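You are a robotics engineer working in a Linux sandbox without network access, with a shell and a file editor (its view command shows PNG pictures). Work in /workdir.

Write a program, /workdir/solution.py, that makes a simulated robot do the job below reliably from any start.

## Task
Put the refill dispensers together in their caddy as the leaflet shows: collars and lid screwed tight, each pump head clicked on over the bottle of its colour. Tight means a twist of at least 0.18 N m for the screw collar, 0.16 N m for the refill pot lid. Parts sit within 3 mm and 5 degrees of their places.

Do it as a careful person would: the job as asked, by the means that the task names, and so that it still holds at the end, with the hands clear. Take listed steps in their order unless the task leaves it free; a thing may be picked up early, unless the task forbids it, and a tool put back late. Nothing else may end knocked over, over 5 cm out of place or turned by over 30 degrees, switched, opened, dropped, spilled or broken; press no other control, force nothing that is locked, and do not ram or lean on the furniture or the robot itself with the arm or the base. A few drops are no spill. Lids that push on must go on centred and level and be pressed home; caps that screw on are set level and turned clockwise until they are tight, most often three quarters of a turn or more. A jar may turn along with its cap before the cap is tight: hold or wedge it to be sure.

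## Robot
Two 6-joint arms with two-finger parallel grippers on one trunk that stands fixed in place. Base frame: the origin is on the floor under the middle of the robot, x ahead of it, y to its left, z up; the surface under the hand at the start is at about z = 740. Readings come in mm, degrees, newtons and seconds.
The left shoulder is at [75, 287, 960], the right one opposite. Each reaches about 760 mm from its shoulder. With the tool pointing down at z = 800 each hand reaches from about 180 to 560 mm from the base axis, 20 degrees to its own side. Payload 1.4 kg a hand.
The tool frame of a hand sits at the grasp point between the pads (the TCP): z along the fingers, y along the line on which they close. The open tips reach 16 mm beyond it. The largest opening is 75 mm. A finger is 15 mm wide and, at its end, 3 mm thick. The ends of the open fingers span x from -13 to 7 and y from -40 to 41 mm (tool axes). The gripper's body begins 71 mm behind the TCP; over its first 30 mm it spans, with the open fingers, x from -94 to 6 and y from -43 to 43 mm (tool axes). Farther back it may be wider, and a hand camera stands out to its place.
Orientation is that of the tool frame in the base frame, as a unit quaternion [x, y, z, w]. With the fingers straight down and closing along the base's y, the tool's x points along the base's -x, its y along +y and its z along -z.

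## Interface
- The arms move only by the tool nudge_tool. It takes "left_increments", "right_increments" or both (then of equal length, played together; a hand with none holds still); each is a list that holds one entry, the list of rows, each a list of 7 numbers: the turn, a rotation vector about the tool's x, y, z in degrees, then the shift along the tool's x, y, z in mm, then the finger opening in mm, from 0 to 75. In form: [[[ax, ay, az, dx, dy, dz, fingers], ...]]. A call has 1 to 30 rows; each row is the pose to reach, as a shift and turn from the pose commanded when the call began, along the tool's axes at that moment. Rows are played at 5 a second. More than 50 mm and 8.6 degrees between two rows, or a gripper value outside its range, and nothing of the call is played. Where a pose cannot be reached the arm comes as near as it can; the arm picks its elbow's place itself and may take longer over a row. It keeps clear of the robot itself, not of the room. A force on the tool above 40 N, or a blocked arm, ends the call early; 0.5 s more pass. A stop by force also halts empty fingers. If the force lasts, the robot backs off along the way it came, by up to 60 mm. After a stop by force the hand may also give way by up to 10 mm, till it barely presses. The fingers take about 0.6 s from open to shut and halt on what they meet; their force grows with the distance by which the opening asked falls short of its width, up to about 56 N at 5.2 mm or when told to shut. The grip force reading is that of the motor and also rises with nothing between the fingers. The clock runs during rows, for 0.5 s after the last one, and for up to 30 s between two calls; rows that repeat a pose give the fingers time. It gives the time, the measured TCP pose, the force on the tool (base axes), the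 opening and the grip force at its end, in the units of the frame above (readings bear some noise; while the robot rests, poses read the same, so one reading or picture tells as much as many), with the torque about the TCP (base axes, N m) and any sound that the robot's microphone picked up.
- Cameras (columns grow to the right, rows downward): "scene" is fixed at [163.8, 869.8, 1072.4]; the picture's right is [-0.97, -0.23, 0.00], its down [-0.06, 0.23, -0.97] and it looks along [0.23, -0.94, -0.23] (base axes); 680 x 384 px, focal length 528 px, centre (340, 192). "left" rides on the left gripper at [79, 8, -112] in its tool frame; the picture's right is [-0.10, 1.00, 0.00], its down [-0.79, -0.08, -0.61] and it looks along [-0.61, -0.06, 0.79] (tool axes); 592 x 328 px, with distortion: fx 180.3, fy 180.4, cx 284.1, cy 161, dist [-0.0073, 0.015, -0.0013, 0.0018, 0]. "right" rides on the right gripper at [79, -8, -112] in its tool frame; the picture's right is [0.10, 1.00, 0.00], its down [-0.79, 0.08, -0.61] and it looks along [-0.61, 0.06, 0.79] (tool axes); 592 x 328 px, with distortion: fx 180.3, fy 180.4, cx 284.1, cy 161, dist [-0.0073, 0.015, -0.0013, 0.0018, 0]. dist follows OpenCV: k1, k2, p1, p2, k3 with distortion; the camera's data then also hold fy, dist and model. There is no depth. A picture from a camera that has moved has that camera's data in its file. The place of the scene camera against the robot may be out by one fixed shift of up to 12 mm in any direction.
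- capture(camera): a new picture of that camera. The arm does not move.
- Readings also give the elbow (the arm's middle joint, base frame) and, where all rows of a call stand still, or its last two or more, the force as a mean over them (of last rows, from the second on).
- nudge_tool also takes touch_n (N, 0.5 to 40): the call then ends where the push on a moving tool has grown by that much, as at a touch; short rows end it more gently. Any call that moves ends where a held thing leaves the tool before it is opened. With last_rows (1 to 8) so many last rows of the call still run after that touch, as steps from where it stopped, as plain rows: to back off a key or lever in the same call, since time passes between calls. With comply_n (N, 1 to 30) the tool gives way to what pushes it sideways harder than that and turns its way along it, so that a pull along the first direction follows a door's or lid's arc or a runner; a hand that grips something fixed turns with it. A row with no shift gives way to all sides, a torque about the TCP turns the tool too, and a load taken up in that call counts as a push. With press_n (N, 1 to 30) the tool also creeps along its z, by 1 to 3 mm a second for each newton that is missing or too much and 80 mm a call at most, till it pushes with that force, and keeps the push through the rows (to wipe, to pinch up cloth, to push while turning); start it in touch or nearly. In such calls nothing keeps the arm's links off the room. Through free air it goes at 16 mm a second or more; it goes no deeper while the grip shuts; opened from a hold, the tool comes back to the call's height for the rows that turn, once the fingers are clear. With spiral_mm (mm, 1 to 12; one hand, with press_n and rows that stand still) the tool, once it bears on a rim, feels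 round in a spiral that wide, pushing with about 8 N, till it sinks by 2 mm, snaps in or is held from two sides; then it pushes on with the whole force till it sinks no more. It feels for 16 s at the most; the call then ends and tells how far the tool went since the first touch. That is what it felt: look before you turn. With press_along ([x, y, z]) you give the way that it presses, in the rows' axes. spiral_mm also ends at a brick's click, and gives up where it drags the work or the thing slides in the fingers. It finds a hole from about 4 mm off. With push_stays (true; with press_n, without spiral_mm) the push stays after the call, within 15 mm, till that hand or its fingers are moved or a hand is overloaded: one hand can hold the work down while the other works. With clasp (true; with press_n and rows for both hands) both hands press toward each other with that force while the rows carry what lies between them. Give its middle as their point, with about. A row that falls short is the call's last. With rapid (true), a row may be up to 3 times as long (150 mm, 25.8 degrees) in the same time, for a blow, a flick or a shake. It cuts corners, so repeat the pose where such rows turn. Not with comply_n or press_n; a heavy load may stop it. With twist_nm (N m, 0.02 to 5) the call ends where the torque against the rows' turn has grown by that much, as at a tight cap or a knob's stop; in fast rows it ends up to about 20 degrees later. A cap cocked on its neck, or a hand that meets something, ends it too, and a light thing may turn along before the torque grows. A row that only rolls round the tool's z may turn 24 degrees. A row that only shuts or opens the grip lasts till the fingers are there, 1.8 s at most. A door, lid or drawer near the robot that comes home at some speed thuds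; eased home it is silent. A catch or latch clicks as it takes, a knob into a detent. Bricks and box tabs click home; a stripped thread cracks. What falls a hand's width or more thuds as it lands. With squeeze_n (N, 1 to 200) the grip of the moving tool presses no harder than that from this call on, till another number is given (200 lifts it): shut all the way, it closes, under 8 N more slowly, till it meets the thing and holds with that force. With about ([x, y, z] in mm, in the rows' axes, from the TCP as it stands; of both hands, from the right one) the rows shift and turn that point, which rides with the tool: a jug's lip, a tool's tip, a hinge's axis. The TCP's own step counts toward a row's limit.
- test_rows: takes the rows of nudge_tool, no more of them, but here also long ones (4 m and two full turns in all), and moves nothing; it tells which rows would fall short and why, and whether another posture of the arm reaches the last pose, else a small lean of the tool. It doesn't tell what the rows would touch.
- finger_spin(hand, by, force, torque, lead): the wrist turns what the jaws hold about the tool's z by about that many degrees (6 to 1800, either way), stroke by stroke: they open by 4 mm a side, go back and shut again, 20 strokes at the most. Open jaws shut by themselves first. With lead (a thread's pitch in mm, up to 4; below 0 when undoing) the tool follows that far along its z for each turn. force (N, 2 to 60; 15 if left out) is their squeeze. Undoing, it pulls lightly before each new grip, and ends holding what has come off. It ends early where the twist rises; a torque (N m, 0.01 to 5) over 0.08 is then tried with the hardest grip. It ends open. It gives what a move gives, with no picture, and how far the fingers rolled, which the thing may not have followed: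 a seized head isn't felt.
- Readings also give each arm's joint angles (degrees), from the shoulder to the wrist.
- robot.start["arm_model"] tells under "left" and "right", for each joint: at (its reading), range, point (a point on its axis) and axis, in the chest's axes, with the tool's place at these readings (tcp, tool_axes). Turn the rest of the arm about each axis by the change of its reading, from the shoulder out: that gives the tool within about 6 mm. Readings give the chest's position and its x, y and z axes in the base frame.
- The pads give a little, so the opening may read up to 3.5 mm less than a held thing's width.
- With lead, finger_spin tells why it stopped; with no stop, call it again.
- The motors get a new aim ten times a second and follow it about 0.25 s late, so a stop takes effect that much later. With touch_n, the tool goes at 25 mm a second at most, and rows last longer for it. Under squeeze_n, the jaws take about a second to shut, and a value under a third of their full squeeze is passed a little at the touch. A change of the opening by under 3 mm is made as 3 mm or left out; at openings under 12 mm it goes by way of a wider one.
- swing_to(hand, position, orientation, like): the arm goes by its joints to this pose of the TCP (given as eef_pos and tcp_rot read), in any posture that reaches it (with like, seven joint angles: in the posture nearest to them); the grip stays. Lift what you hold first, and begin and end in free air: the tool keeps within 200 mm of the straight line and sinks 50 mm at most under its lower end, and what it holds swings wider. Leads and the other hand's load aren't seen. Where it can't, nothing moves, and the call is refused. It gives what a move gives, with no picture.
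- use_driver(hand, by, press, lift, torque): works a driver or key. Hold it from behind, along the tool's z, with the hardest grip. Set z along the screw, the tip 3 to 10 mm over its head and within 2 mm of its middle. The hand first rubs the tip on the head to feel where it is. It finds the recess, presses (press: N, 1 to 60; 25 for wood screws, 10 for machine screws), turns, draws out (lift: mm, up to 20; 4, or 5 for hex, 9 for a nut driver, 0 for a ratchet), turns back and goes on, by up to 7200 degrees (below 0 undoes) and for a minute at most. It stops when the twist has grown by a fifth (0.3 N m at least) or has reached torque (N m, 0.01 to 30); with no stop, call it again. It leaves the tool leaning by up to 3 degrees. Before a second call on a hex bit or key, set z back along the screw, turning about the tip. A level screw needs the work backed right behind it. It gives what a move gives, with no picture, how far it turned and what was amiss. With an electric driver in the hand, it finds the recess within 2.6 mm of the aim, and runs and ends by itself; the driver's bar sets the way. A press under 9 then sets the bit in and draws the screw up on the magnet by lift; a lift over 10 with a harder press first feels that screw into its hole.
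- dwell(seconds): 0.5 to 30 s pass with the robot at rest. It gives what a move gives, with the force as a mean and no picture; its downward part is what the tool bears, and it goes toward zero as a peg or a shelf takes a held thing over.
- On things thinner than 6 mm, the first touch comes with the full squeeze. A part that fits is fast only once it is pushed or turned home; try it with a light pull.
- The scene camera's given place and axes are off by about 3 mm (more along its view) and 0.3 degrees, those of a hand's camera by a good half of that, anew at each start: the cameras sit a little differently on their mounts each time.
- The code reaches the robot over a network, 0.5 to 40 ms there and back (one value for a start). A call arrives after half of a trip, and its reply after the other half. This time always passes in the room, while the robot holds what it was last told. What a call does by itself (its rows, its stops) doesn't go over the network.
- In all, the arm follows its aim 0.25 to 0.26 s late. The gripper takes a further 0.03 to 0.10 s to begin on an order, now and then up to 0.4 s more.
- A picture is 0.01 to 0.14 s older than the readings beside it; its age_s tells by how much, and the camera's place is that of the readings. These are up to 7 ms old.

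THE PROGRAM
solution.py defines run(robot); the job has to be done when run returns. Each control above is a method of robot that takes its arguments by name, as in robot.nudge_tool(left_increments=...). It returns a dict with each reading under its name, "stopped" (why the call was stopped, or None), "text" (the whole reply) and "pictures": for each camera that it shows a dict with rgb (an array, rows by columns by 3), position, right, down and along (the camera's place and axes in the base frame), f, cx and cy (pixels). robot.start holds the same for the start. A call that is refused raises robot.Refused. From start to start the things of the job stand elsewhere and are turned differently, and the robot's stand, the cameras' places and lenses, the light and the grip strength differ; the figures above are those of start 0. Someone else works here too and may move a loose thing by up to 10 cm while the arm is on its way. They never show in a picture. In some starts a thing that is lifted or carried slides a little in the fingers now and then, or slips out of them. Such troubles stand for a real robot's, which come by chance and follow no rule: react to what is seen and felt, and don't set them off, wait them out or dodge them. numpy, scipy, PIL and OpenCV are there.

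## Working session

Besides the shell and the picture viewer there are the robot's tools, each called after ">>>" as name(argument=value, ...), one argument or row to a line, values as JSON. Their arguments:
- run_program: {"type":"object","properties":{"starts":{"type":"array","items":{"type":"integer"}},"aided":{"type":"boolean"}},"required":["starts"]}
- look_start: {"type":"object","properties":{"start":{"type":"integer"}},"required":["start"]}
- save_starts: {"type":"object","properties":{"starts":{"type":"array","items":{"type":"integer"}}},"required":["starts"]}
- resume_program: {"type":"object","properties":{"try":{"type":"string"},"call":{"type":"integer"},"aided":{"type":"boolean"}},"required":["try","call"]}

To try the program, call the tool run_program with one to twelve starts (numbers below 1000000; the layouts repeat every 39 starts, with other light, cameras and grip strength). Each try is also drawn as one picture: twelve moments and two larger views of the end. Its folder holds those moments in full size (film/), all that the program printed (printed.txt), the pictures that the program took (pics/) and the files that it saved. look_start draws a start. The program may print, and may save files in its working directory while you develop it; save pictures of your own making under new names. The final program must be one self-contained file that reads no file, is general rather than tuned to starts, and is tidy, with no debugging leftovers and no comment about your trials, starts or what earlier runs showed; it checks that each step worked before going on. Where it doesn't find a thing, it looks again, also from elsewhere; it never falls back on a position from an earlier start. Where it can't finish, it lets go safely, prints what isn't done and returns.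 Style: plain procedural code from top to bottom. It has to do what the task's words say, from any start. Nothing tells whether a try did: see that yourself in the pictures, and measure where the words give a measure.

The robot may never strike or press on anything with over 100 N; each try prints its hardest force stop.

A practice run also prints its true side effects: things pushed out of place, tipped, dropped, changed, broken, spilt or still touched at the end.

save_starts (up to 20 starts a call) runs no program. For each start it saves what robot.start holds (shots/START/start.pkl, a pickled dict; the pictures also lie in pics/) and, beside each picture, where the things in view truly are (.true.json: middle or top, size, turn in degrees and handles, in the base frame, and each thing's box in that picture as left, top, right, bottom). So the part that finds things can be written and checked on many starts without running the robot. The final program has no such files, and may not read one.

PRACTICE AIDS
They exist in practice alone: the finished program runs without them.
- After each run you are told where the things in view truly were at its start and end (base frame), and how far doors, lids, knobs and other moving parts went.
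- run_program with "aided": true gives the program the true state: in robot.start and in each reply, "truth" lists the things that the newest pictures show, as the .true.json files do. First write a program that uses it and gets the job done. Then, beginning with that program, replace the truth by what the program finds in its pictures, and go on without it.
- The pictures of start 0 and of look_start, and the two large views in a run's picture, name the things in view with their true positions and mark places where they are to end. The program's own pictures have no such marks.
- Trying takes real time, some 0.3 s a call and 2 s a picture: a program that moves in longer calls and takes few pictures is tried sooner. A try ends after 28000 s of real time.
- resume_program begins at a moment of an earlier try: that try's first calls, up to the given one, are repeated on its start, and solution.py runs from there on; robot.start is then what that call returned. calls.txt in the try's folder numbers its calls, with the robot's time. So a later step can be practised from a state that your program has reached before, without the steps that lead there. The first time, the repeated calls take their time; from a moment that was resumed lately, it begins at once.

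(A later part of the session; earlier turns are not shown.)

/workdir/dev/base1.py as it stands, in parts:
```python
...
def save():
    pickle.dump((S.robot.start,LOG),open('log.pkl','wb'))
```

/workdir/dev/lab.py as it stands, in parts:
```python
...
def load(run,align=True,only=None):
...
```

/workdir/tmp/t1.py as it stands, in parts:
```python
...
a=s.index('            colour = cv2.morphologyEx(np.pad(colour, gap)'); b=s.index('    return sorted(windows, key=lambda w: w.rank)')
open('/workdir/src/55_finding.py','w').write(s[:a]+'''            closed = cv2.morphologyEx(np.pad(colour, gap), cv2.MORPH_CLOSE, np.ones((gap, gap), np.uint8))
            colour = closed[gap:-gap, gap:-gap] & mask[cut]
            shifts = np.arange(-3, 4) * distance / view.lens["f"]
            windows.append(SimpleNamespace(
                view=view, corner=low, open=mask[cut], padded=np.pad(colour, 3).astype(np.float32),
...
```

View /workdir/tmp/a.png

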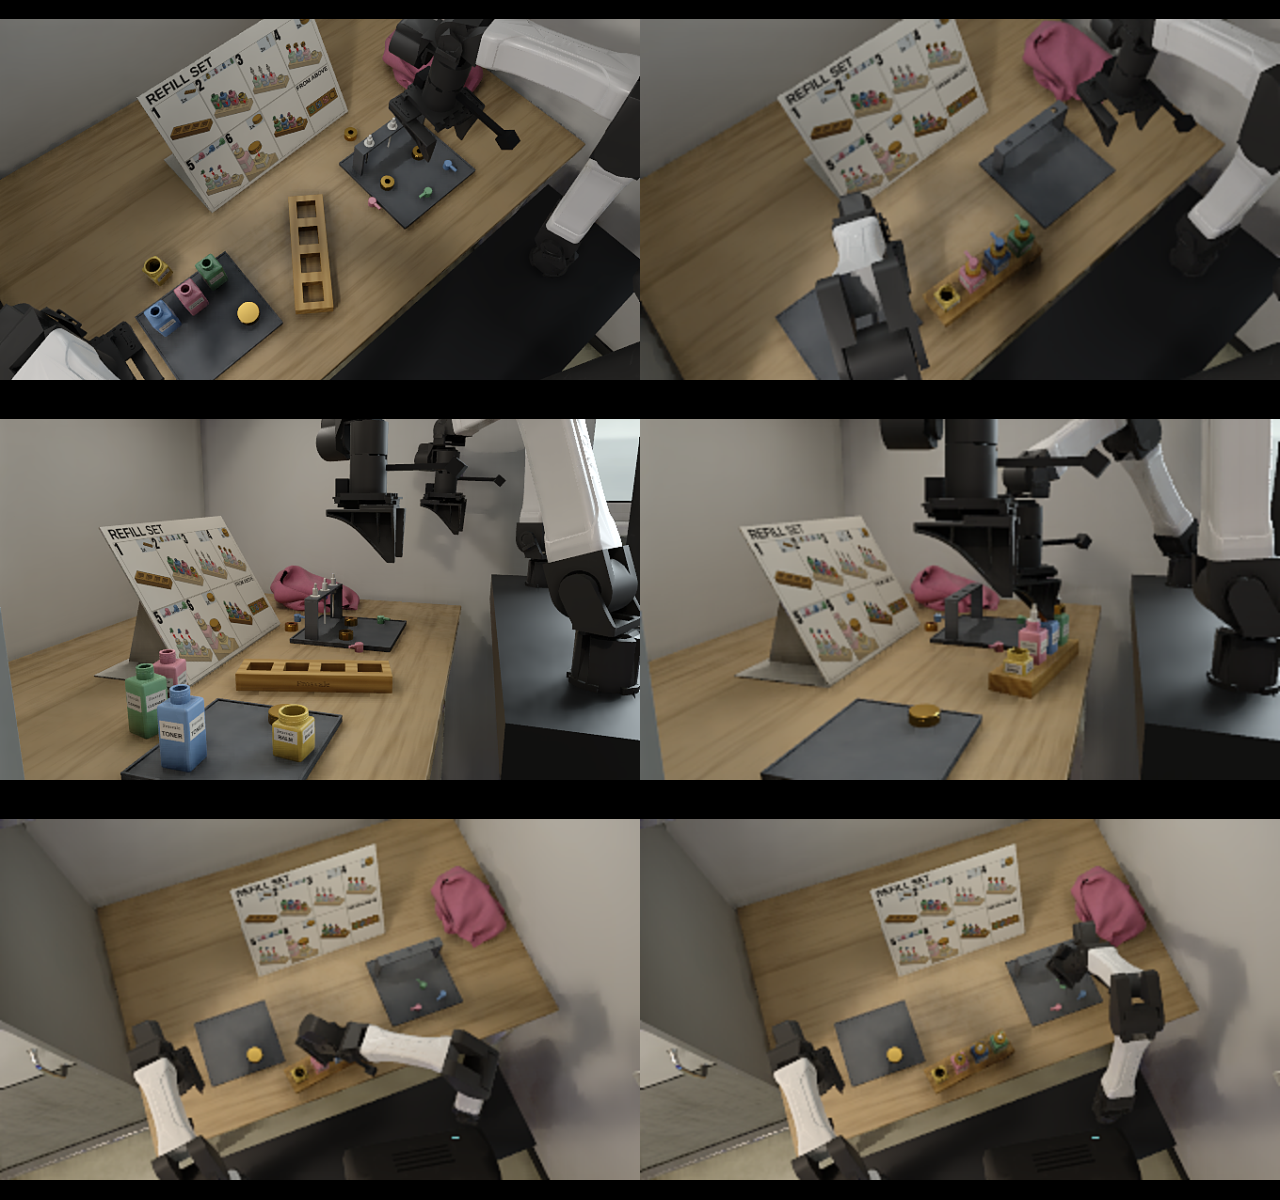

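```bash
cd /workdir && awk '$2>1090 && $2<1240' runs/056_start78017/calls.txt | awk '{printf "%s:%s:%s ", $1,$2,substr($4,1,2)}'; echo; cat runs/056_start78017/pics/004_left.json | head -c 600; echo; cat tmp/o.py
```

```text
558:1094.5:nu 559:1095.4:nu 560:1096.3:nu 561:1097.4:nu 562:1103.4:nu 563:1104.5:nu 564:1105.6:nu 565:1116.6:nu 566:1121.9:nu 567:1122.8:nu 568:1124.0:nu 569:1129.9:nu 570:1131.0:nu 571:1132.2:nu 572:1133.3:nu 573:1143.5:nu 574:1144.2:sw 575:1145.5:nu 576:1146.9:nu 577:1148.2:nu 578:1149.8:nu 579:1151.3:nu 580:1152.5:nu 581:1155.8:nu 582:1156.7:nu 583:1157.7:nu 584:1158.8:nu 585:1160.1:nu 586:1161.4:nu 587:1163.0:nu 588:1164.1:nu 589:1166.2:nu 590:1166.2:ca 591:1173.4:nu 592:1176.5:nu 593:1176.5:ca 594:1180.0:nu 595:1180.1:ca 596:1182.1:nu 597:1182.1:ca 598:1184.2:nu 599:1185.3:nu 600:1186.4:nu 601:1187.7:nu 602:1188.9:nu 603:1191.2:nu 604:1196.6:nu 605:1196.6:ca 606:1201.2:nu 607:1201.2:ca 608:1205.3:nu 609:1205.4:ca 610:1207.2:nu 611:1207.2:ca 612:1209.1:nu 613:1210.2:nu 614:1211.4:nu 615:1212.5:nu 616:1212.5:ca 617:1214.3:nu 618:1214.4:ca 619:1218.2:nu 620:1218.2:ca 621:1219.5:nu 622:1219.5:ca 623:1222.0:nu 624:1222.0:ca 625:1223.3:nu 626:1224.2:nu 627:1225.2:nu 628:1226.1:nu 629:1227.8:nu 630:1229.0:nu 631:1234.3:nu 632:1236.2:nu 633:1237.8:nu 634:1239.3:nu 
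{"position": [240.7, 391.8, 1056.3], "right": [-0.3281, 0.9444, 0.0184], "down": [0.6424, 0.2088, 0.7374], "along": [0.6926, 0.2538, -0.6752], "f": 180.3, "cx": 284.1, "cy": 161.0, "fy": 180.4, "dist": [-0.0073, 0.015, -0.0013, 0.0018, 0], "model": "radial", "age_s": 0.119}
"""o.py run n,n,.. [kind]: whole pictures with the known things' edges"""
exec(open('/workdir/dev/lab.py').read())
it=[]
for a in sys.argv[1:]:
    run,ns=a.split(':'); D=pickle.load(open(f'/workdir/runs/{run}/log.pkl','rb')); caps=[l['n'] for l in D['log'] if l['call']=='capture']
    ns=[min(caps,key=lambda c:abs(c-int(n))) for n in ns.split(',')]; D,V=load(run,False,ns)
    for v in V:
        S.things=[SimpleNamespace(number=t[0],kind=t[1],colour=t[2],T=t[3] if t[4] is None else tool_at(v.hand,v.q)@t[4],held=t[4],seat=t[5]) for t in v.things if t[3] is not None]
        it.append((overlay(v,[(t,t.T) for t in S.things],2,None,S.things)[:,130:-200],None,False,f'{run[-2:]} {v.n}'))
sheet(it,'/workdir/tmp/a.png',2 if len(it)<5 else 3,(854,656) if len(it)<5 else (640,492),.8)
```

```bash
cd /workdir && cat > tmp/g.py <<'E'
import sys,glob,json,os
from PIL import Image, ImageDraw
run=sys.argv[1]; ims=[]
for n in sys.argv[2].split(','):
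    for f in glob.glob(f'/workdir/runs/{run}/pics/{int(n):03d}_*.png'):
        j=json.load(open(f[:-4]+'.json')); im=Image.open(f).convert('RGB').rotate(180)
        ImageDraw.Draw(im).text((4,4),f"{os.path.basename(f)} {j['position']}",fill=(255,255,0)); ims.append(im)
w,h=ims[0].size
sheet=Image.new('RGB',(w*2,h*((len(ims)+1)//2)))
for i,im in enumerate(ims): sheet.paste(im,((i%2)*w,(i//2)*h))
sheet.save('/workdir/tmp/a.png')
E
python3 tmp/g.py 056_start78017 590,593,595,597,605,607,609,611; grep -n "check_way" solution.py
```

```text
677:def check_way(hand):
753:    check_way(hand)
1277:    check_way(hand)
```

View /workdir/tmp/a.png

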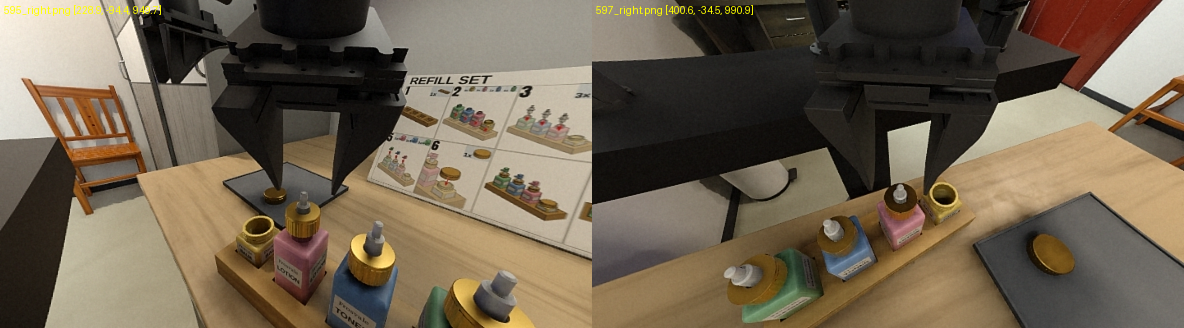

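```bash
cd /workdir && ls runs/056_start78017/pics/*.png | sed 's/.*\///; s/_.*//' | awk '$1>=585 && $1<=720' | tr '\n' ' '; echo; awk '$1>=585 && $1<=720 && $4=="capture" {printf "%s(%d) ", $1,$2}' runs/056_start78017/calls.txt; echo; sed -n 738,755p solution.py; sed -n 1262,1280p solution.py
```

```text
586 595 597 641 644 646 648 656 658 661 663 668 670 672 674 676 688 690 702 704 707 709 712 714 718 720 
590(1166) 593(1176) 595(1180) 597(1182) 605(1196) 607(1201) 609(1205) 611(1207) 616(1212) 618(1214) 620(1218) 622(1219) 624(1222) 636(1240) 638(1242) 650(1264) 652(1268) 654(1273) 656(1275) 659(1278) 661(1280) 665(1297) 667(1298) 669(1300) 682(1319) 685(1322) 695(1339) 697(1341) 707(1358) 709(1360) 


def lead_for(hand, q, force, point):
    """By how many degrees the aim has to lead the soft joints for a force at a point of the tool."""
    J = jacobian(hand, q + S.zero[hand], apply(forward(hand, q + S.zero[hand]), point))
    return np.degrees(J[:3].T @ force) / 1000 / STIFFNESS


def creep(hand, T, pace=4.0, bias=0.0):
    """A slow straight move from where the tool is, with friction and load made up for."""
    way = straight(hand, tool(hand), T, pace)
    if way is None:
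        raise Mishap("a pose is out of reach")
    extra = (FRICTION + BACKLASH) * np.tanh((way[-1] - S.q[hand] - S.slack[hand]) / 0.12) + S.load[hand] + bias
    play(hand, [q + extra for q in way + way[-1:]])
    check_way(hand)


            continue
        up, down = straight(hand, start, a, 25), straight(hand, b, goal, 20)
        if up and down:
            qa, qb = up[-1], joints_at(hand, b)
            across = np.vstack([part for q in np.linspace(qa, qb, 4 + int(np.abs(qb - qa).max() / 2.5))
                                for part in (placed(tool_at(hand, q), balls), arm_balls(hand, q) - [0, 0, 0, 12])])
            ends = clearance(np.vstack([placed(tool_at(hand, q), balls) for q in up + down]))
            lack = max(17 - min(clearance(across), headroom(across)), 0) + 3 * max(enough - ends, 0)
            ways.append((lack, up, sweep(hand, qa, qb) + down))
            if lack == 0:
                break
    lack, up, onward = min(ways, key=lambda way: way[0], default=(np.inf, None, None))
    if lack > 18:
        raise Mishap("there is no free way")
    play(hand, up + onward + onward[-1:], opening, len(up) - 1)
    check_way(hand)


def stance_cost(hand, T, opening, rise, skip=(), wanted=12.0):
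```

```bash
cd /workdir && python3 tmp/g.py 056_start78017 641,644,646,648,656,658,661,663,668,670
```

```text
(no output)
```

View /workdir/tmp/a.png

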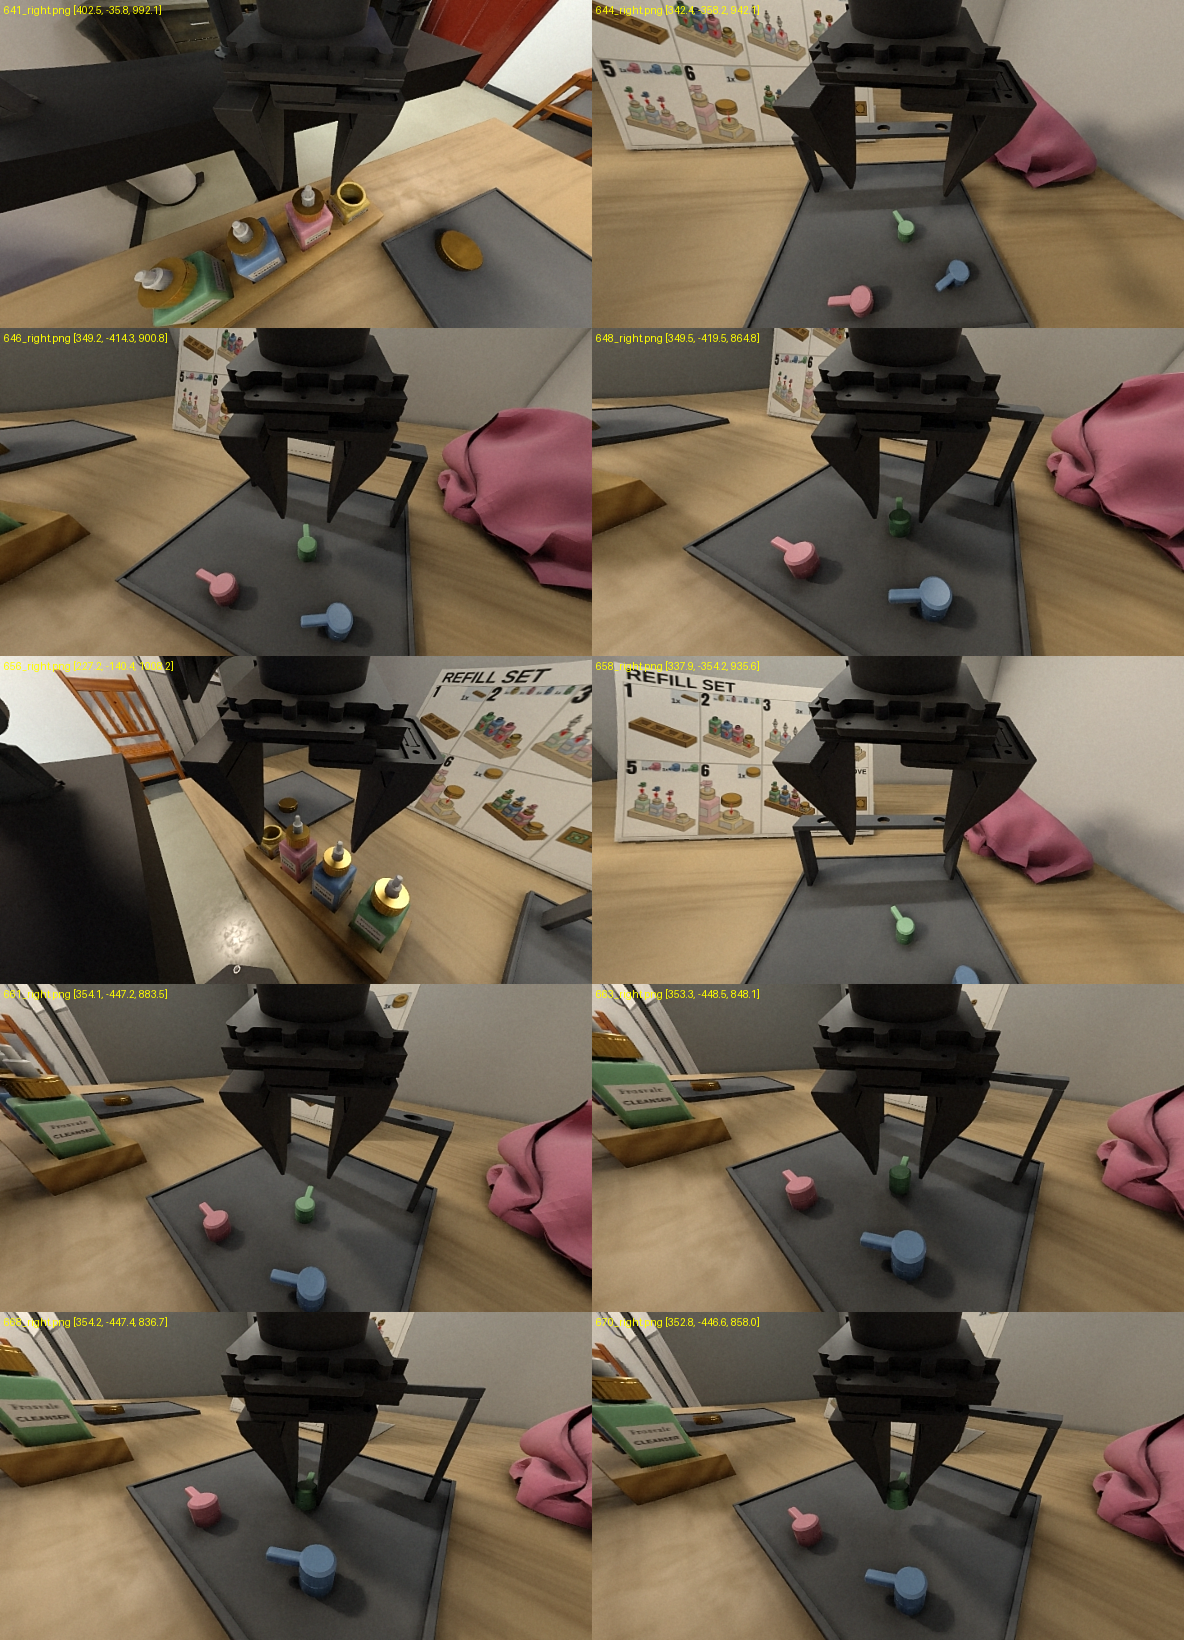

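>>> run_program(
  starts=[78029,78030,78031,78032,78033,78034,78035,78036,78037,78038,78039,78040],
)

```text
start 78029: the program ran to its end; ended at 1505 s after 776 calls; force stops 0; side effects: none; picture: runs/057_start78029/film.png
truly, at the start (base frame, mm): bottle caddy middle [351.0, -33.0, 755.0], turned -132.0 degrees; cleanser dispenser middle [510.0, 247.0, 787.0], turned 38.0 degrees; pump insert middle [430.0, -235.0, 812.0], turned -90.0 degrees; toner dispenser middle [410.0, 315.0, 795.0], turned -90.0 degrees; pump insert middle [430.0, -305.0, 812.0], turned -90.0 degrees; lotion dispenser middle [380.0, 243.0, 795.0], turned -170.0 degrees; pump insert middle [430.0, -375.0, 812.0], turned -90.0 degrees; refill pot middle [320.0, 290.0, 776.0], turned -90.0 degrees; screw collar middle [296.0, -221.0, 756.0], turned 101.0 degrees; pump head middle [519.0, -321.0, 749.0], turned 175.0 degrees; screw collar middle [522.0, -390.0, 748.0], turned -4.0 degrees; pump head middle [349.0, -384.0, 757.0], turned -112.0 degrees; screw collar middle [337.0, -291.0, 756.0], turned -119.0 degrees; pump head middle [238.0, -363.0, 749.0], turned -73.0 degrees; refill pot lid middle [307.0, 192.0, 756.0], turned -17.0 degrees; bottle board middle [365.0, 250.0, 745.0], turned -90.0 degrees
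truly, at the end (base frame, mm): bottle caddy middle [307.0, -28.0, 755.0], turned 87.0 degrees; cleanser dispenser middle [303.0, -121.0, 795.0], turned -3.0 degrees; pump insert middle [302.0, -122.0, 816.0], turned -103.0 degrees; toner dispenser middle [306.0, -60.0, 795.0], turned -93.0 degrees; pump insert middle [305.0, -60.0, 816.0], turned -78.0 degrees; lotion dispenser middle [308.0, 3.0, 795.0], turned 88.0 degrees; pump insert middle [308.0, 2.0, 816.0], turned -58.0 degrees; refill pot middle [311.0, 65.0, 776.0], turned 176.0 degrees; screw collar middle [303.0, -121.0, 838.0], turned 136.0 degrees; pump head middle [311.0, -122.0, 871.0], turned 87.0 degrees; screw collar middle [308.0, 3.0, 838.0], turned -25.0 degrees; pump head middle [314.0, -60.0, 871.0], turned 87.0 degrees; screw collar middle [306.0, -60.0, 838.0], turned 137.0 degrees; pump head middle [317.0, 2.0, 871.0], turned 86.0 degrees; refill pot lid middle [311.0, 65.0, 801.0], turned -143.0 degrees; pump board middle [366.0, -304.0, 789.0], turned -89.0 degrees
All done.

start 78030: the program ran to its end; ended at 1562 s after 786 calls; force stops 0; side effects: none; picture: runs/057_start78030/film.png
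truly, at the start (base frame, mm): bottle caddy middle [502.0, -14.0, 755.0], turned -90.0 degrees; cleanser dispenser middle [494.0, 221.0, 795.0], turned 161.0 degrees; pump insert middle [530.0, -235.0, 812.0], turned -90.0 degrees; toner dispenser middle [501.0, 332.0, 795.0], turned 13.0 degrees; pump insert middle [530.0, -305.0, 812.0], turned -90.0 degrees; lotion dispenser middle [604.0, 194.0, 787.0], turned 40.0 degrees; pump insert middle [530.0, -375.0, 812.0], turned -90.0 degrees; refill pot middle [407.0, 228.0, 776.0], turned -149.0 degrees; screw collar middle [474.0, -224.0, 756.0], turned -91.0 degrees; pump head middle [397.0, -267.0, 757.0], turned 48.0 degrees; screw collar middle [472.0, -287.0, 756.0], turned -117.0 degrees; pump head middle [620.0, -291.0, 749.0], turned -60.0 degrees; screw collar middle [627.0, -372.0, 748.0], turned -2.0 degrees; pump head middle [346.0, -283.0, 749.0], turned 177.0 degrees; refill pot lid middle [410.0, 116.0, 748.0], turned 165.0 degrees; pump board middle [465.0, -305.0, 789.0], turned -90.0 degrees
truly, at the end (base frame, mm): bottle caddy middle [315.0, -15.0, 755.0], turned 91.0 degrees; cleanser dispenser middle [318.0, -109.0, 795.0], turned -179.0 degrees; pump insert middle [315.0, 15.0, 816.0], turned -88.0 degrees; toner dispenser middle [316.0, -47.0, 795.0], turned -90.0 degrees; pump insert middle [317.0, -46.0, 816.0], turned -74.0 degrees; lotion dispenser middle [315.0, 16.0, 795.0], turned 0.0 degrees; pump insert middle [317.0, -109.0, 816.0], turned -75.0 degrees; refill pot middle [314.0, 78.0, 776.0], turned -90.0 degrees; screw collar middle [316.0, -47.0, 838.0], turned 114.0 degrees; pump head middle [325.0, -109.0, 871.0], turned 93.0 degrees; screw collar middle [318.0, -109.0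, 838.0], turned -37.0 degrees; pump head middle [325.0, -46.0, 871.0], turned 92.0 degrees; screw collar middle [315.0, 16.0, 838.0], turned 1.0 degrees; pump head middle [324.0, 15.0, 871.0], turned 93.0 degrees; refill pot lid middle [314.0, 78.0, 801.0], turned 103.0 degrees; pump board middle [465.0, -306.0, 789.0], turned -90.0 degrees
All done.

start 78031: the program ran to its end; ended at 1991 s after 1045 calls; force stops 0; side effects: none; picture: runs/057_start78031/film.png
truly, at the start (base frame, mm): bottle caddy middle [404.0, 190.0, 755.0], turned 159.0 degrees; cleanser dispenser middle [394.0, 441.0, 795.0], turned 106.0 degrees; pump insert middle [480.0, -85.0, 812.0], turned -90.0 degrees; toner dispenser middle [460.0, 465.0, 795.0], turned -90.0 degrees; pump insert middle [480.0, -155.0, 812.0], turned -90.0 degrees; lotion dispenser middle [485.0, 366.0, 795.0], turned -69.0 degrees; pump insert middle [480.0, -225.0, 812.0], turned -90.0 degrees; refill pot middle [575.0, 396.0, 768.0], turned 133.0 degrees; screw collar middle [410.0, -85.0, 756.0], turned -90.0 degrees; pump head middle [347.0, -155.0, 757.0], turned -90.0 degrees; screw collar middle [334.0, -247.0, 756.0], turned 66.0 degrees; pump head middle [567.0, -231.0, 749.0], turned -139.0 degrees; screw collar middle [566.0, -128.0, 748.0], turned 13.0 degrees; pump head middle [520.0, -282.0, 749.0], turned -98.0 degrees; refill pot lid middle [382.0, 329.0, 756.0], turned -120.0 degrees; bottle board middle [415.0, 400.0, 745.0], turned -90.0 degrees
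truly, at the end (base frame, mm): bottle caddy middle [298.0, 108.0, 755.0], turned 90.0 degrees; cleanser dispenser middle [298.0, 15.0, 795.0], turned 90.0 degrees; toner dispenser middle [298.0, 77.0, 795.0], turned 180.0 degrees; lotion dispenser middle [298.0, 139.0, 795.0], turned 179.0 degrees; pump insert middle [298.0, 14.0, 816.0], turned -87.0 degrees; refill pot middle [298.0, 201.0, 776.0], turned 178.0 degrees; screw collar middle [298.0, 77.0, 838.0], turned -62.0 degrees; pump head middle [306.0, 14.0, 871.0], turned 89.0 degrees; screw collar middle [298.0, 15.0, 838.0], turned 38.0 degrees; pump head middle [306.0, 77.0, 871.0], turned 90.0 degrees; screw collar middle [298.0, 139.0, 838.0], turned -106.0 degrees; pump head middle [306.0, 140.0, 871.0], turned 89.0 degrees; refill pot lid middle [298.0, 201.0, 801.0], turned 56.0 degrees; bottle board middle [415.0, 400.0, 745.0], turned -90.0 degrees; pump board middle [415.0, -155.0, 789.0], turned -90.0 degrees; pyjama shorts middle [606.0, -416.0, 774.0], its own corners (two of the hem, then the upper outer ends) [[616.0, -371.0, 741.0], [487.0, -380.0, 741.0], [488.0, -484.0, 745.0], [636.0, -510.0, 742.0]], the middle of its top edge [530.0, -437.0, 741.0], 18% lying open
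the pink head on its bottle: the arm has fallen short
All done.

start 78032: the program ran to its end; ended at 1490 s after 736 calls; force stops 0; side effects: none; picture: runs/057_start78032/film.png
truly, at the start (base frame, mm): bottle caddy middle [450.0, 34.0, 755.0], turned -90.0 degrees; cleanser dispenser middle [568.0, 332.0, 787.0], turned -168.0 degrees; pump insert middle [480.0, -185.0, 812.0], turned -90.0 degrees; toner dispenser middle [460.0, 365.0, 795.0], turned -90.0 degrees; pump insert middle [480.0, -255.0, 812.0], turned -90.0 degrees; lotion dispenser middle [460.0, 300.0, 795.0], turned -90.0 degrees; pump insert middle [480.0, -325.0, 812.0], turned -90.0 degrees; refill pot middle [343.0, 338.0, 776.0], turned -74.0 degrees; screw collar middle [351.0, -189.0, 756.0], turned 105.0 degrees; pump head middle [338.0, -265.0, 757.0], turned 173.0 degrees; screw collar middle [427.0, -277.0, 756.0], turned 177.0 degrees; pump head middle [577.0, -339.0, 749.0], turned 17.0 degrees; screw collar middle [564.0, -221.0, 748.0], turned 179.0 degrees; pump head middle [335.0, -136.0, 749.0], turned 12.0 degrees; refill pot lid middle [402.0, 221.0, 756.0], turned -179.0 degrees; bottle board middle [415.0, 300.0, 745.0], turned -90.0 degrees
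truly, at the end (base frame, mm): bottle caddy middle [333.0, 15.0, 755.0], turned 120.0 degrees; cleanser dispenser middle [379.0, -66.0, 795.0], turned -152.0 degrees; pump insert middle [380.0, -66.0, 816.0], turned -79.0 degrees; toner dispenser middle [348.0, -13.0, 795.0], turned 120.0 degrees; pump insert middle [348.0, -12.0, 816.0], turned -60.0 degrees; lotion dispenser middle [318.0, 42.0, 795.0], turned -152.0 degrees; pump insert middle [318.0, 43.0, 816.0], turned -60.0 degrees; refill pot middle [288.0, 96.0, 776.0], turned -62.0 degrees; screw collar middle [379.0, -66.0, 838.0], turned 102.0 degrees; pump head middle [387.0, -62.0, 871.0], turned 120.0 degrees; screw collar middle [348.0, -13.0, 838.0], turned -159.0 degrees; pump head middle [356.0, -8.0, 871.0], turned 120.0 degrees; screw collar middle [318.0, 42.0, 838.0], turned -165.0 degrees; pump head middle [326.0, 47.0, 871.0], turned 120.0 degrees; refill pot lid middle [288.0, 96.0, 801.0], turned 133.0 degrees; bottle board middle [415.0, 300.0, 745.0], turned -90.0 degrees
All done.

start 78033: the program ran to its end; ended at 1580 s after 782 calls; force stops 0; side effects: none; picture: runs/057_start78033/film.png
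truly, at the start (base frame, mm): bottle caddy middle [462.0, -33.0, 755.0], turned -9.0 degrees; cleanser dispenser middle [529.0, 220.0, 795.0], turned 89.0 degrees; pump insert middle [517.0, -194.0, 812.0], turned -89.0 degrees; toner dispenser middle [482.0, 375.0, 795.0], turned 129.0 degrees; pump insert middle [519.0, -264.0, 812.0], turned -89.0 degrees; lotion dispenser middle [612.0, 322.0, 787.0], turned 142.0 degrees; pump insert middle [520.0, -334.0, 812.0], turned -89.0 degrees; refill pot middle [397.0, 260.0, 776.0], turned 30.0 degrees; screw collar middle [470.0, -169.0, 756.0], turned -62.0 degrees; pump head middle [620.0, -286.0, 749.0], turned -17.0 degrees; screw collar middle [404.0, -245.0, 756.0], turned 179.0 degrees; pump head middle [391.0, -311.0, 757.0], turned -5.0 degrees; screw collar middle [591.0, -212.0, 748.0], turned 153.0 degrees; pump head middle [398.0, -135.0, 749.0], turned 7.0 degrees; refill pot lid middle [592.0, 194.0, 748.0], turned -174.0 degrees; pump board middle [454.0, -265.0, 789.0], turned -89.0 degrees
truly, at the end (base frame, mm): bottle caddy middle [338.0, 10.0, 755.0], turned 80.0 degrees; cleanser dispenser middle [323.0, -82.0, 795.0], turned 79.0 degrees; pump insert middle [323.0, -82.0, 816.0], turned -105.0 degrees; toner dispenser middle [333.0, -21.0, 795.0], turned -11.0 degrees; pump insert middle [333.0, -21.0, 816.0], turned -87.0 degrees; lotion dispenser middle [343.0, 40.0, 795.0], turned 79.0 degrees; pump insert middle [344.0, 40.0, 816.0], turned -70.0 degrees; refill pot middle [354.0, 101.0, 776.0], turned 79.0 degrees; screw collar middle [333.0, -21.0, 838.0], turned 113.0 degrees; pump head middle [331.0, -83.0, 871.0], turned 80.0 degrees; screw collar middle [323.0, -82.0, 838.0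], turned 84.0 degrees; pump head middle [342.0, -22.0, 871.0], turned 82.0 degrees; screw collar middle [343.0, 40.0, 838.0], turned 133.0 degrees; pump head middle [352.0, 39.0, 871.0], turned 79.0 degrees; refill pot lid middle [354.0, 101.0, 801.0], turned -67.0 degrees; pump board middle [454.0, -265.0, 789.0], turned -89.0 degrees
the gold pot into its pocket: it is not where it was
All done.

start 78034: the program ran to its end; ended at 1527 s after 785 calls; force stops 0; side effects: none; picture: runs/057_start78034/film.png
truly, at the start (base frame, mm): bottle caddy middle [477.0, -67.0, 755.0], turned 159.0 degrees; cleanser dispenser middle [510.0, 185.0, 795.0], turned -90.0 degrees; pump insert middle [530.0, -235.0, 812.0], turned -90.0 degrees; toner dispenser middle [481.0, 323.0, 795.0], turned 86.0 degrees; pump insert middle [530.0, -305.0, 812.0], turned -90.0 degrees; lotion dispenser middle [620.0, 202.0, 787.0], turned -176.0 degrees; pump insert middle [530.0, -375.0, 812.0], turned -90.0 degrees; refill pot middle [481.0, 254.0, 776.0], turned -75.0 degrees; screw collar middle [460.0, -235.0, 756.0], turned -90.0 degrees; pump head middle [407.0, -328.0, 757.0], turned 110.0 degrees; screw collar middle [477.0, -316.0, 756.0], turned -75.0 degrees; pump head middle [586.0, -396.0, 749.0], turned -43.0 degrees; screw collar middle [425.0, -396.0, 756.0], turned 96.0 degrees; pump head middle [331.0, -286.0, 749.0], turned 168.0 degrees; refill pot lid middle [620.0, 290.0, 748.0], turned -156.0 degrees; pump board middle [465.0, -305.0, 789.0], turned -90.0 degrees
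truly, at the end (base frame, mm): bottle caddy middle [315.0, -20.0, 755.0], turned 89.0 degrees; cleanser dispenser middle [314.0, -113.0, 795.0], turned -91.0 degrees; pump insert middle [314.0, -113.0, 816.0], turned -93.0 degrees; toner dispenser middle [315.0, -51.0, 795.0], turned -1.0 degrees; pump insert middle [316.0, -50.0, 816.0], turned -95.0 degrees; lotion dispenser middle [316.0, 11.0, 795.0], turned 88.0 degrees; pump insert middle [315.0, 11.0, 816.0], turned -47.0 degrees; refill pot middle [317.0, 73.0, 776.0], turned -92.0 degrees; screw collar middle [315.0, -51.0, 838.0], turned 141.0 degrees; pump head middle [323.0, -113.0, 871.0], turned 89.0 degrees; screw collar middle [316.0, 11.0, 838.0], turned 175.0 degrees; pump head middle [324.0, -50.0, 871.0], turned 91.0 degrees; screw collar middle [314.0, -113.0, 838.0], turned 159.0 degrees; pump head middle [324.0, 11.0, 871.0], turned 89.0 degrees; refill pot lid middle [317.0, 73.0, 801.0], turned -54.0 degrees; pump board middle [465.0, -305.0, 789.0], turned -90.0 degrees
All done.

start 78035: the program ran to its end; ended at 1553 s after 792 calls; force stops 0; side effects: none; picture: runs/057_start78035/film.png
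truly, at the start (base frame, mm): bottle caddy middle [453.0, 71.0, 755.0], turned 148.0 degrees; cleanser dispenser middle [481.0, 344.0, 795.0], turned -147.0 degrees; pump insert middle [530.0, -135.0, 812.0], turned -90.0 degrees; toner dispenser middle [514.0, 407.0, 795.0], turned -92.0 degrees; pump insert middle [530.0, -205.0, 812.0], turned -90.0 degrees; lotion dispenser middle [401.0, 334.0, 795.0], turned -74.0 degrees; pump insert middle [530.0, -275.0, 812.0], turned -90.0 degrees; refill pot middle [617.0, 349.0, 768.0], turned 129.0 degrees; screw collar middle [460.0, -135.0, 756.0], turned -90.0 degrees; pump head middle [483.0, -179.0, 757.0], turned -113.0 degrees; screw collar middle [610.0, -178.0, 748.0], turned -8.0 degrees; pump head middle [447.0, -283.0, 757.0], turned -12.0 degrees; screw collar middle [609.0, -311.0, 748.0], turned -1.0 degrees; pump head middle [388.0, -108.0, 757.0], turned 60.0 degrees; refill pot lid middle [412.0, 265.0, 756.0], turned -66.0 degrees; pump board middle [465.0, -205.0, 789.0], turned -90.0 degrees
truly, at the end (base frame, mm): bottle caddy middle [319.0, 14.0, 755.0], turned 78.0 degrees; cleanser dispenser middle [299.0, -76.0, 795.0], turned -103.0 degrees; pump insert middle [300.0, -76.0, 816.0], turned -103.0 degrees; toner dispenser middle [313.0, -16.0, 795.0], turned 167.0 degrees; pump insert middle [313.0, -15.0, 816.0], turned -104.0 degrees; lotion dispenser middle [325.0, 45.0, 795.0], turned -103.0 degrees; pump insert middle [326.0, 45.0, 816.0], turned -92.0 degrees; refill pot middle [338.0, 105.0, 776.0], turned 77.0 degrees; screw collar middle [299.0, -76.0, 838.0], turned 120.0 degrees; pump head middle [308.0, -77.0, 871.0], turned 77.0 degrees; screw collar middle [313.0,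 -16.0, 838.0], turned -28.0 degrees; pump head middle [321.0, -17.0, 871.0], turned 77.0 degrees; screw collar middle [325.0, 45.0, 838.0], turned -18.0 degrees; pump head middle [334.0, 44.0, 871.0], turned 80.0 degrees; refill pot lid middle [338.0, 105.0, 801.0], turned -147.0 degrees; bottle board middle [466.0, 344.0, 745.0], turned -92.0 degrees
the gold pot into its pocket: it is not where it was
All done.

start 78036: the program ran to its end; ended at 1723 s after 866 calls; force stops 0; side effects: none; picture: runs/057_start78036/film.png
truly, at the start (base frame, mm): bottle caddy middle [417.0, 77.0, 755.0], turned 153.0 degrees; cleanser dispenser middle [575.0, 297.0, 787.0], turned -159.0 degrees; pump insert middle [480.0, -185.0, 812.0], turned -90.0 degrees; toner dispenser middle [460.0, 365.0, 795.0], turned -90.0 degrees; pump insert middle [480.0, -255.0, 812.0], turned -90.0 degrees; lotion dispenser middle [460.0, 300.0, 795.0], turned -90.0 degrees; pump insert middle [480.0, -325.0, 812.0], turned -90.0 degrees; refill pot middle [349.0, 332.0, 776.0], turned -131.0 degrees; screw collar middle [429.0, -172.0, 756.0], turned -159.0 degrees; pump head middle [573.0, -276.0, 749.0], turned 62.0 degrees; screw collar middle [570.0, -339.0, 748.0], turned -166.0 degrees; pump head middle [419.0, -286.0, 757.0], turned -89.0 degrees; screw collar middle [334.0, -294.0, 756.0], turned -54.0 degrees; pump head middle [448.0, -376.0, 749.0], turned 115.0 degrees; refill pot lid middle [371.0, 221.0, 756.0], turned 148.0 degrees; bottle board middle [415.0, 300.0, 745.0], turned -90.0 degrees
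truly, at the end (base frame, mm): bottle caddy middle [324.0, 24.0, 755.0], turned 101.0 degrees; cleanser dispenser middle [342.0, -68.0, 795.0], turned -170.0 degrees; pump insert middle [319.0, 54.0, 816.0], turned -76.0 degrees; toner dispenser middle [330.0, -6.0, 795.0], turned 101.0 degrees; pump insert middle [330.0, -6.0, 816.0], turned -81.0 degrees; lotion dispenser middle [318.0, 54.0, 795.0], turned -169.0 degrees; pump insert middle [343.0, -67.0, 816.0], turned -83.0 degrees; refill pot middle [306.0, 115.0, 776.0], turned -80.0 degrees; screw collar middle [330.0, -6.0, 838.0], turned 54.0 degrees; pump head middle [351.0, -65.0, 871.0], turned 101.0 degrees; screw collar middle [318.0, 54.0, 838.0], turned 173.0 degrees; pump head middle [339.0, -4.0, 871.0], turned 102.0 degrees; screw collar middle [342.0, -68.0, 838.0], turned -60.0 degrees; pump head middle [327.0, 56.0, 871.0], turned 102.0 degrees; refill pot lid middle [306.0, 115.0, 801.0], turned 79.0 degrees; pump board middle [415.0, -254.0, 789.0], turned -90.0 degrees
All done.

start 78037: the program ran to its end; ended at 1535 s after 767 calls; force stops 0; side effects: none; picture: runs/057_start78037/film.png
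truly, at the start (base frame, mm): bottle caddy middle [358.0, -60.0, 755.0], turned -174.0 degrees; cleanser dispenser middle [526.0, 155.0, 787.0], turned 135.0 degrees; pump insert middle [430.0, -235.0, 812.0], turned -90.0 degrees; toner dispenser middle [370.0, 303.0, 795.0], turned 90.0 degrees; pump insert middle [430.0, -305.0, 812.0], turned -90.0 degrees; lotion dispenser middle [418.0, 240.0, 795.0], turned -90.0 degrees; pump insert middle [430.0, -375.0, 812.0], turned -90.0 degrees; refill pot middle [310.0, 278.0, 776.0], turned -72.0 degrees; screw collar middle [360.0, -235.0, 756.0], turned -90.0 degrees; pump head middle [284.0, -311.0, 757.0], turned -127.0 degrees; screw collar middle [365.0, -390.0, 756.0], turned 39.0 degrees; pump head middle [296.0, -375.0, 757.0], turned -90.0 degrees; screw collar middle [525.0, -405.0, 748.0], turned 128.0 degrees; pump head middle [296.0, -235.0, 757.0], turned -90.0 degrees; refill pot lid middle [307.0, 210.0, 756.0], turned 135.0 degrees; pump board middle [365.0, -305.0, 789.0], turned -90.0 degrees
truly, at the end (base frame, mm): bottle caddy middle [322.0, -32.0, 755.0], turned 89.0 degrees; cleanser dispenser middle [321.0, -125.0, 795.0], turned 88.0 degrees; pump insert middle [321.0, -125.0, 816.0], turned -107.0 degrees; toner dispenser middle [321.0, -63.0, 795.0], turned -2.0 degrees; pump insert middle [322.0, -62.0, 816.0], turned -76.0 degrees; lotion dispenser middle [323.0, -1.0, 795.0], turned 179.0 degrees; pump insert middle [322.0, -1.0, 816.0], turned -68.0 degrees; refill pot middle [324.0, 61.0, 776.0], turned -2.0 degrees; screw collar middle [321.0, -125.0, 838.0], turned -19.0 degrees; pump head middle [330.0, -125.0, 871.0], turned 88.0 degrees; screw collar middle [321.0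, -63.0, 838.0], turned 148.0 degrees; pump head middle [330.0, -63.0, 871.0], turned 88.0 degrees; screw collar middle [323.0, -1.0, 838.0], turned 109.0 degrees; pump head middle [331.0, -1.0, 871.0], turned 88.0 degrees; refill pot lid middle [324.0, 61.0, 801.0], turned -3.0 degrees; pump board middle [365.0, -305.0, 789.0], turned -90.0 degrees
All done.

start 78038: the program ran to its end; ended at 1534 s after 795 calls; force stops 0; side effects: none; picture: runs/057_start78038/film.png
truly, at the start (base frame, mm): bottle caddy middle [396.0, 31.0, 755.0], turned 114.0 degrees; cleanser dispenser middle [441.0, 259.0, 795.0], turned 43.0 degrees; pump insert middle [468.0, -173.0, 812.0], turned -93.0 degrees; toner dispenser middle [464.0, 345.0, 795.0], turned 97.0 degrees; pump insert middle [465.0, -243.0, 812.0], turned -93.0 degrees; lotion dispenser middle [545.0, 190.0, 787.0], turned -165.0 degrees; pump insert middle [462.0, -313.0, 812.0], turned -93.0 degrees; refill pot middle [370.0, 340.0, 776.0], turned -90.0 degrees; screw collar middle [406.0, -148.0, 756.0], turned -134.0 degrees; pump head middle [560.0, -225.0, 749.0], turned -111.0 degrees; screw collar middle [356.0, -265.0, 756.0], turned -143.0 degrees; pump head middle [328.0, -307.0, 757.0], turned -93.0 degrees; screw collar middle [577.0, -293.0, 748.0], turned 167.0 degrees; pump head middle [351.0, -161.0, 757.0], turned -10.0 degrees; refill pot lid middle [370.0, 260.0, 756.0], turned -90.0 degrees; bottle board middle [415.0, 300.0, 745.0], turned -90.0 degrees
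truly, at the end (base frame, mm): bottle caddy middle [318.0, 25.0, 755.0], turned 89.0 degrees; cleanser dispenser middle [316.0, -69.0, 795.0], turned 89.0 degrees; pump insert middle [319.0, 56.0, 816.0], turned -92.0 degrees; toner dispenser middle [318.0, -7.0, 795.0], turned -2.0 degrees; pump insert middle [318.0, -6.0, 816.0], turned -89.0 degrees; lotion dispenser middle [319.0, 55.0, 795.0], turned 89.0 degrees; pump insert middle [316.0, -68.0, 816.0], turned -78.0 degrees; refill pot middle [320.0, 118.0, 776.0], turned 177.0 degrees; screw collar middle [318.0, -7.0, 838.0], turned 97.0 degrees; pump head middle [325.0, -69.0, 871.0], turned 88.0 degrees; screw collar middle [316.0, -69.0, 838.0], turned 136.0 degrees; pump head middle [326.0, -6.0, 871.0], turned 89.0 degrees; screw collar middle [319.0, 55.0, 838.0], turned 96.0 degrees; pump head middle [328.0, 56.0, 871.0], turned 89.0 degrees; refill pot lid middle [320.0, 118.0, 801.0], turned 119.0 degrees; bottle board middle [415.0, 300.0, 745.0], turned -90.0 degrees
a collar on the pink bottle: something is in the way
All done.

start 78039: the program ran to its end; ended at 1717 s after 935 calls; force stops 0; side effects: none; picture: runs/057_start78039/film.png
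truly, at the start (base frame, mm): bottle caddy middle [355.0, 92.0, 755.0], turned 122.0 degrees; cleanser dispenser middle [424.0, 272.0, 796.0], turned -136.0 degrees; pump insert middle [412.0, -140.0, 812.0], turned -86.0 degrees; toner dispenser middle [410.0, 415.0, 795.0], turned -90.0 degrees; pump insert middle [417.0, -210.0, 812.0], turned -86.0 degrees; lotion dispenser middle [518.0, 269.0, 787.0], turned -94.0 degrees; pump insert middle [421.0, -279.0, 812.0], turned -86.0 degrees; refill pot middle [299.0, 331.0, 776.0], turned -112.0 degrees; screw collar middle [342.0, -145.0, 756.0], turned -86.0 degrees; pump head middle [351.0, -293.0, 757.0], turned -136.0 degrees; screw collar middle [526.0, -304.0, 748.0], turned -88.0 degrees; pump head middle [347.0, -232.0, 757.0], turned 159.0 degrees; screw collar middle [513.0, -156.0, 748.0], turned -93.0 degrees; pump head middle [246.0, -131.0, 757.0], turned -86.0 degrees; refill pot lid middle [430.0, 351.0, 756.0], turned -168.0 degrees; pump board middle [352.0, -214.0, 789.0], turned -86.0 degrees
truly, at the end (base frame, mm): bottle caddy middle [323.0, 58.0, 755.0], turned 90.0 degrees; cleanser dispenser middle [323.0, -35.0, 795.0], turned -88.0 degrees; pump insert middle [323.0, -35.0, 816.0], turned -84.0 degrees; toner dispenser middle [322.0, 27.0, 795.0], turned -180.0 degrees; pump insert middle [323.0, 27.0, 816.0], turned -85.0 degrees; lotion dispenser middle [322.0, 90.0, 795.0], turned -180.0 degrees; pump insert middle [323.0, 90.0, 816.0], turned -62.0 degrees; refill pot middle [323.0, 151.0, 776.0], turned -92.0 degrees; screw collar middle [323.0, -35.0, 838.0], turned 90.0 degrees; pump head middle [331.0, -35.0, 871.0], turned 89.0 degrees; screw collar middle [322.0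, 90.0, 838.0], turned -96.0 degrees; pump head middle [331.0, 30.0, 871.0], turned 108.0 degrees; screw collar middle [322.0, 27.0, 838.0], turned 147.0 degrees; pump head middle [331.0, 90.0, 871.0], turned 90.0 degrees; refill pot lid middle [323.0, 151.0, 801.0], turned 51.0 degrees; bottle board middle [365.0, 350.0, 745.0], turned -90.0 degrees
the gold pot into its pocket: it is not where it was
All done.

start 78040: the program ran to its end; ended at 1557 s after 783 calls; force stops 0; side effects: none; picture: runs/057_start78040/film.png
truly, at the start (base frame, mm): bottle caddy middle [431.0, 27.0, 755.0], turned -43.0 degrees; cleanser dispenser middle [597.0, 172.0, 787.0], turned -46.0 degrees; pump insert middle [522.0, -178.0, 812.0], turned -91.0 degrees; toner dispenser middle [503.0, 345.0, 795.0], turned -12.0 degrees; pump insert middle [521.0, -248.0, 812.0], turned -91.0 degrees; lotion dispenser middle [627.0, 336.0, 787.0], turned 25.0 degrees; pump insert middle [521.0, -318.0, 812.0], turned -91.0 degrees; refill pot middle [511.0, 270.0, 776.0], turned 66.0 degrees; screw collar middle [470.0, -167.0, 756.0], turned -64.0 degrees; pump head middle [444.0, -244.0, 757.0], turned -36.0 degrees; screw collar middle [620.0, -348.0, 748.0], turned 56.0 degrees; pump head middle [380.0, -299.0, 757.0], turned -101.0 degrees; screw collar middle [608.0, -213.0, 748.0], turned -77.0 degrees; pump head middle [409.0, -153.0, 757.0], turned -100.0 degrees; refill pot lid middle [431.0, 300.0, 756.0], turned -47.0 degrees; pump board middle [456.0, -247.0, 789.0], turned -91.0 degrees
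truly, at the end (base frame, mm): bottle caddy middle [316.0, 24.0, 755.0], turned 90.0 degrees; cleanser dispenser middle [316.0, -68.0, 795.0], turned -90.0 degrees; pump insert middle [316.0, 55.0, 816.0], turned -99.0 degrees; toner dispenser middle [316.0, -6.0, 795.0], turned -90.0 degrees; pump insert middle [316.0, -7.0, 816.0], turned -90.0 degrees; lotion dispenser middle [315.0, 56.0, 795.0], turned -90.0 degrees; pump insert middle [316.0, -69.0, 816.0], turned -72.0 degrees; refill pot middle [316.0, 117.0, 776.0], turned 89.0 degrees; screw collar middle [316.0, -68.0, 838.0], turned 142.0 degrees; pump head middle [325.0, -69.0, 871.0], turned 90.0 degrees; screw collar middle [315.0, 56.0, 838.0], turned 36.0 degrees; pump head middle [325.0, -7.0, 871.0], turned 89.0 degrees; screw collar middle [316.0, -6.0, 838.0], turned -71.0 degrees; pump head middle [324.0, 55.0, 871.0], turned 92.0 degrees; refill pot lid middle [316.0, 117.0, 801.0], turned 179.0 degrees; pump board middle [456.0, -247.0, 789.0], turned -91.0 degrees
the caddy to a handy place: it is not where it was
All done.
```

```bash
cd /workdir; ls runs/057_start78039/pics/*.png | sed 's/.*\///; s/.png//' | awk -F_ '$1>=700' | tr '\n' ' '; echo; awk '$1>=660 && $4=="capture" {printf "%s(%d) ", $1,$2}' runs/057_start78039/calls.txt; echo; grep -n "^def " solution.py | sed -n '/screw/,$p' | tr '\n' ' '
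```

```text
719_right 722_right 726_right 728_right 731_right 733_right 736_right 738_right 740_right 754_right 763_right 765_right 768_right 770_right 774_right 776_right 778_right 780_right 782_right 793_right 795_right 807_right 809_right 812_right 814_right 818_right 820_right 823_right 825_right 827_right 840_right 844_left 846_left 848_left 852_left 854_left 856_left 859_left 862_left 873_left 875_left 886_left 888_left 897_left 899_left 994_left 
665(1260) 668(1270) 671(1280) 673(1282) 676(1285) 678(1287) 681(1296) 683(1297) 685(1299) 699(1322) 708(1336) 710(1340) 712(1347) 714(1349) 718(1353) 720(1355) 722(1361) 724(1362) 726(1365) 737(1383) 739(1385) 751(1407) 753(1411) 755(1418) 757(1420) 761(1425) 763(1426) 766(1439) 768(1440) 770(1443) 783(1465) 787(1477) 789(1481) 791(1483) 795(1487) 797(1489) 799(1493) 801(1495) 804(1498) 815(1518) 817(1521) 828(1541) 830(1543) 839(1557) 841(1561) 934(1713) 
2048:def screw(cap): 2092:def parts_in(pocket): 2098:def sight_pocket(view, pocket): 2114:def height_over(hand, base): 2118:def bring_over(hand, pocket, turn): 2133:def descend(hand, base): 2138:def feel_in(hand, base): 2157:def press_on(hand, base): 2171:def check_seat(thing, pocket, height): 2187:def place_caddy(): 2198:def put_in(thing, pocket): 2222:def set_in(thing, pocket): 2235:def screw_on(cap, pocket): 2241:def click_on(head, pocket): 2262:def next_of(kind, colour=None): 2269:def look_round(): 2283:def stand_back(): 2290:def achieve(what, step, *arguments): 2308:def run(robot): 
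```

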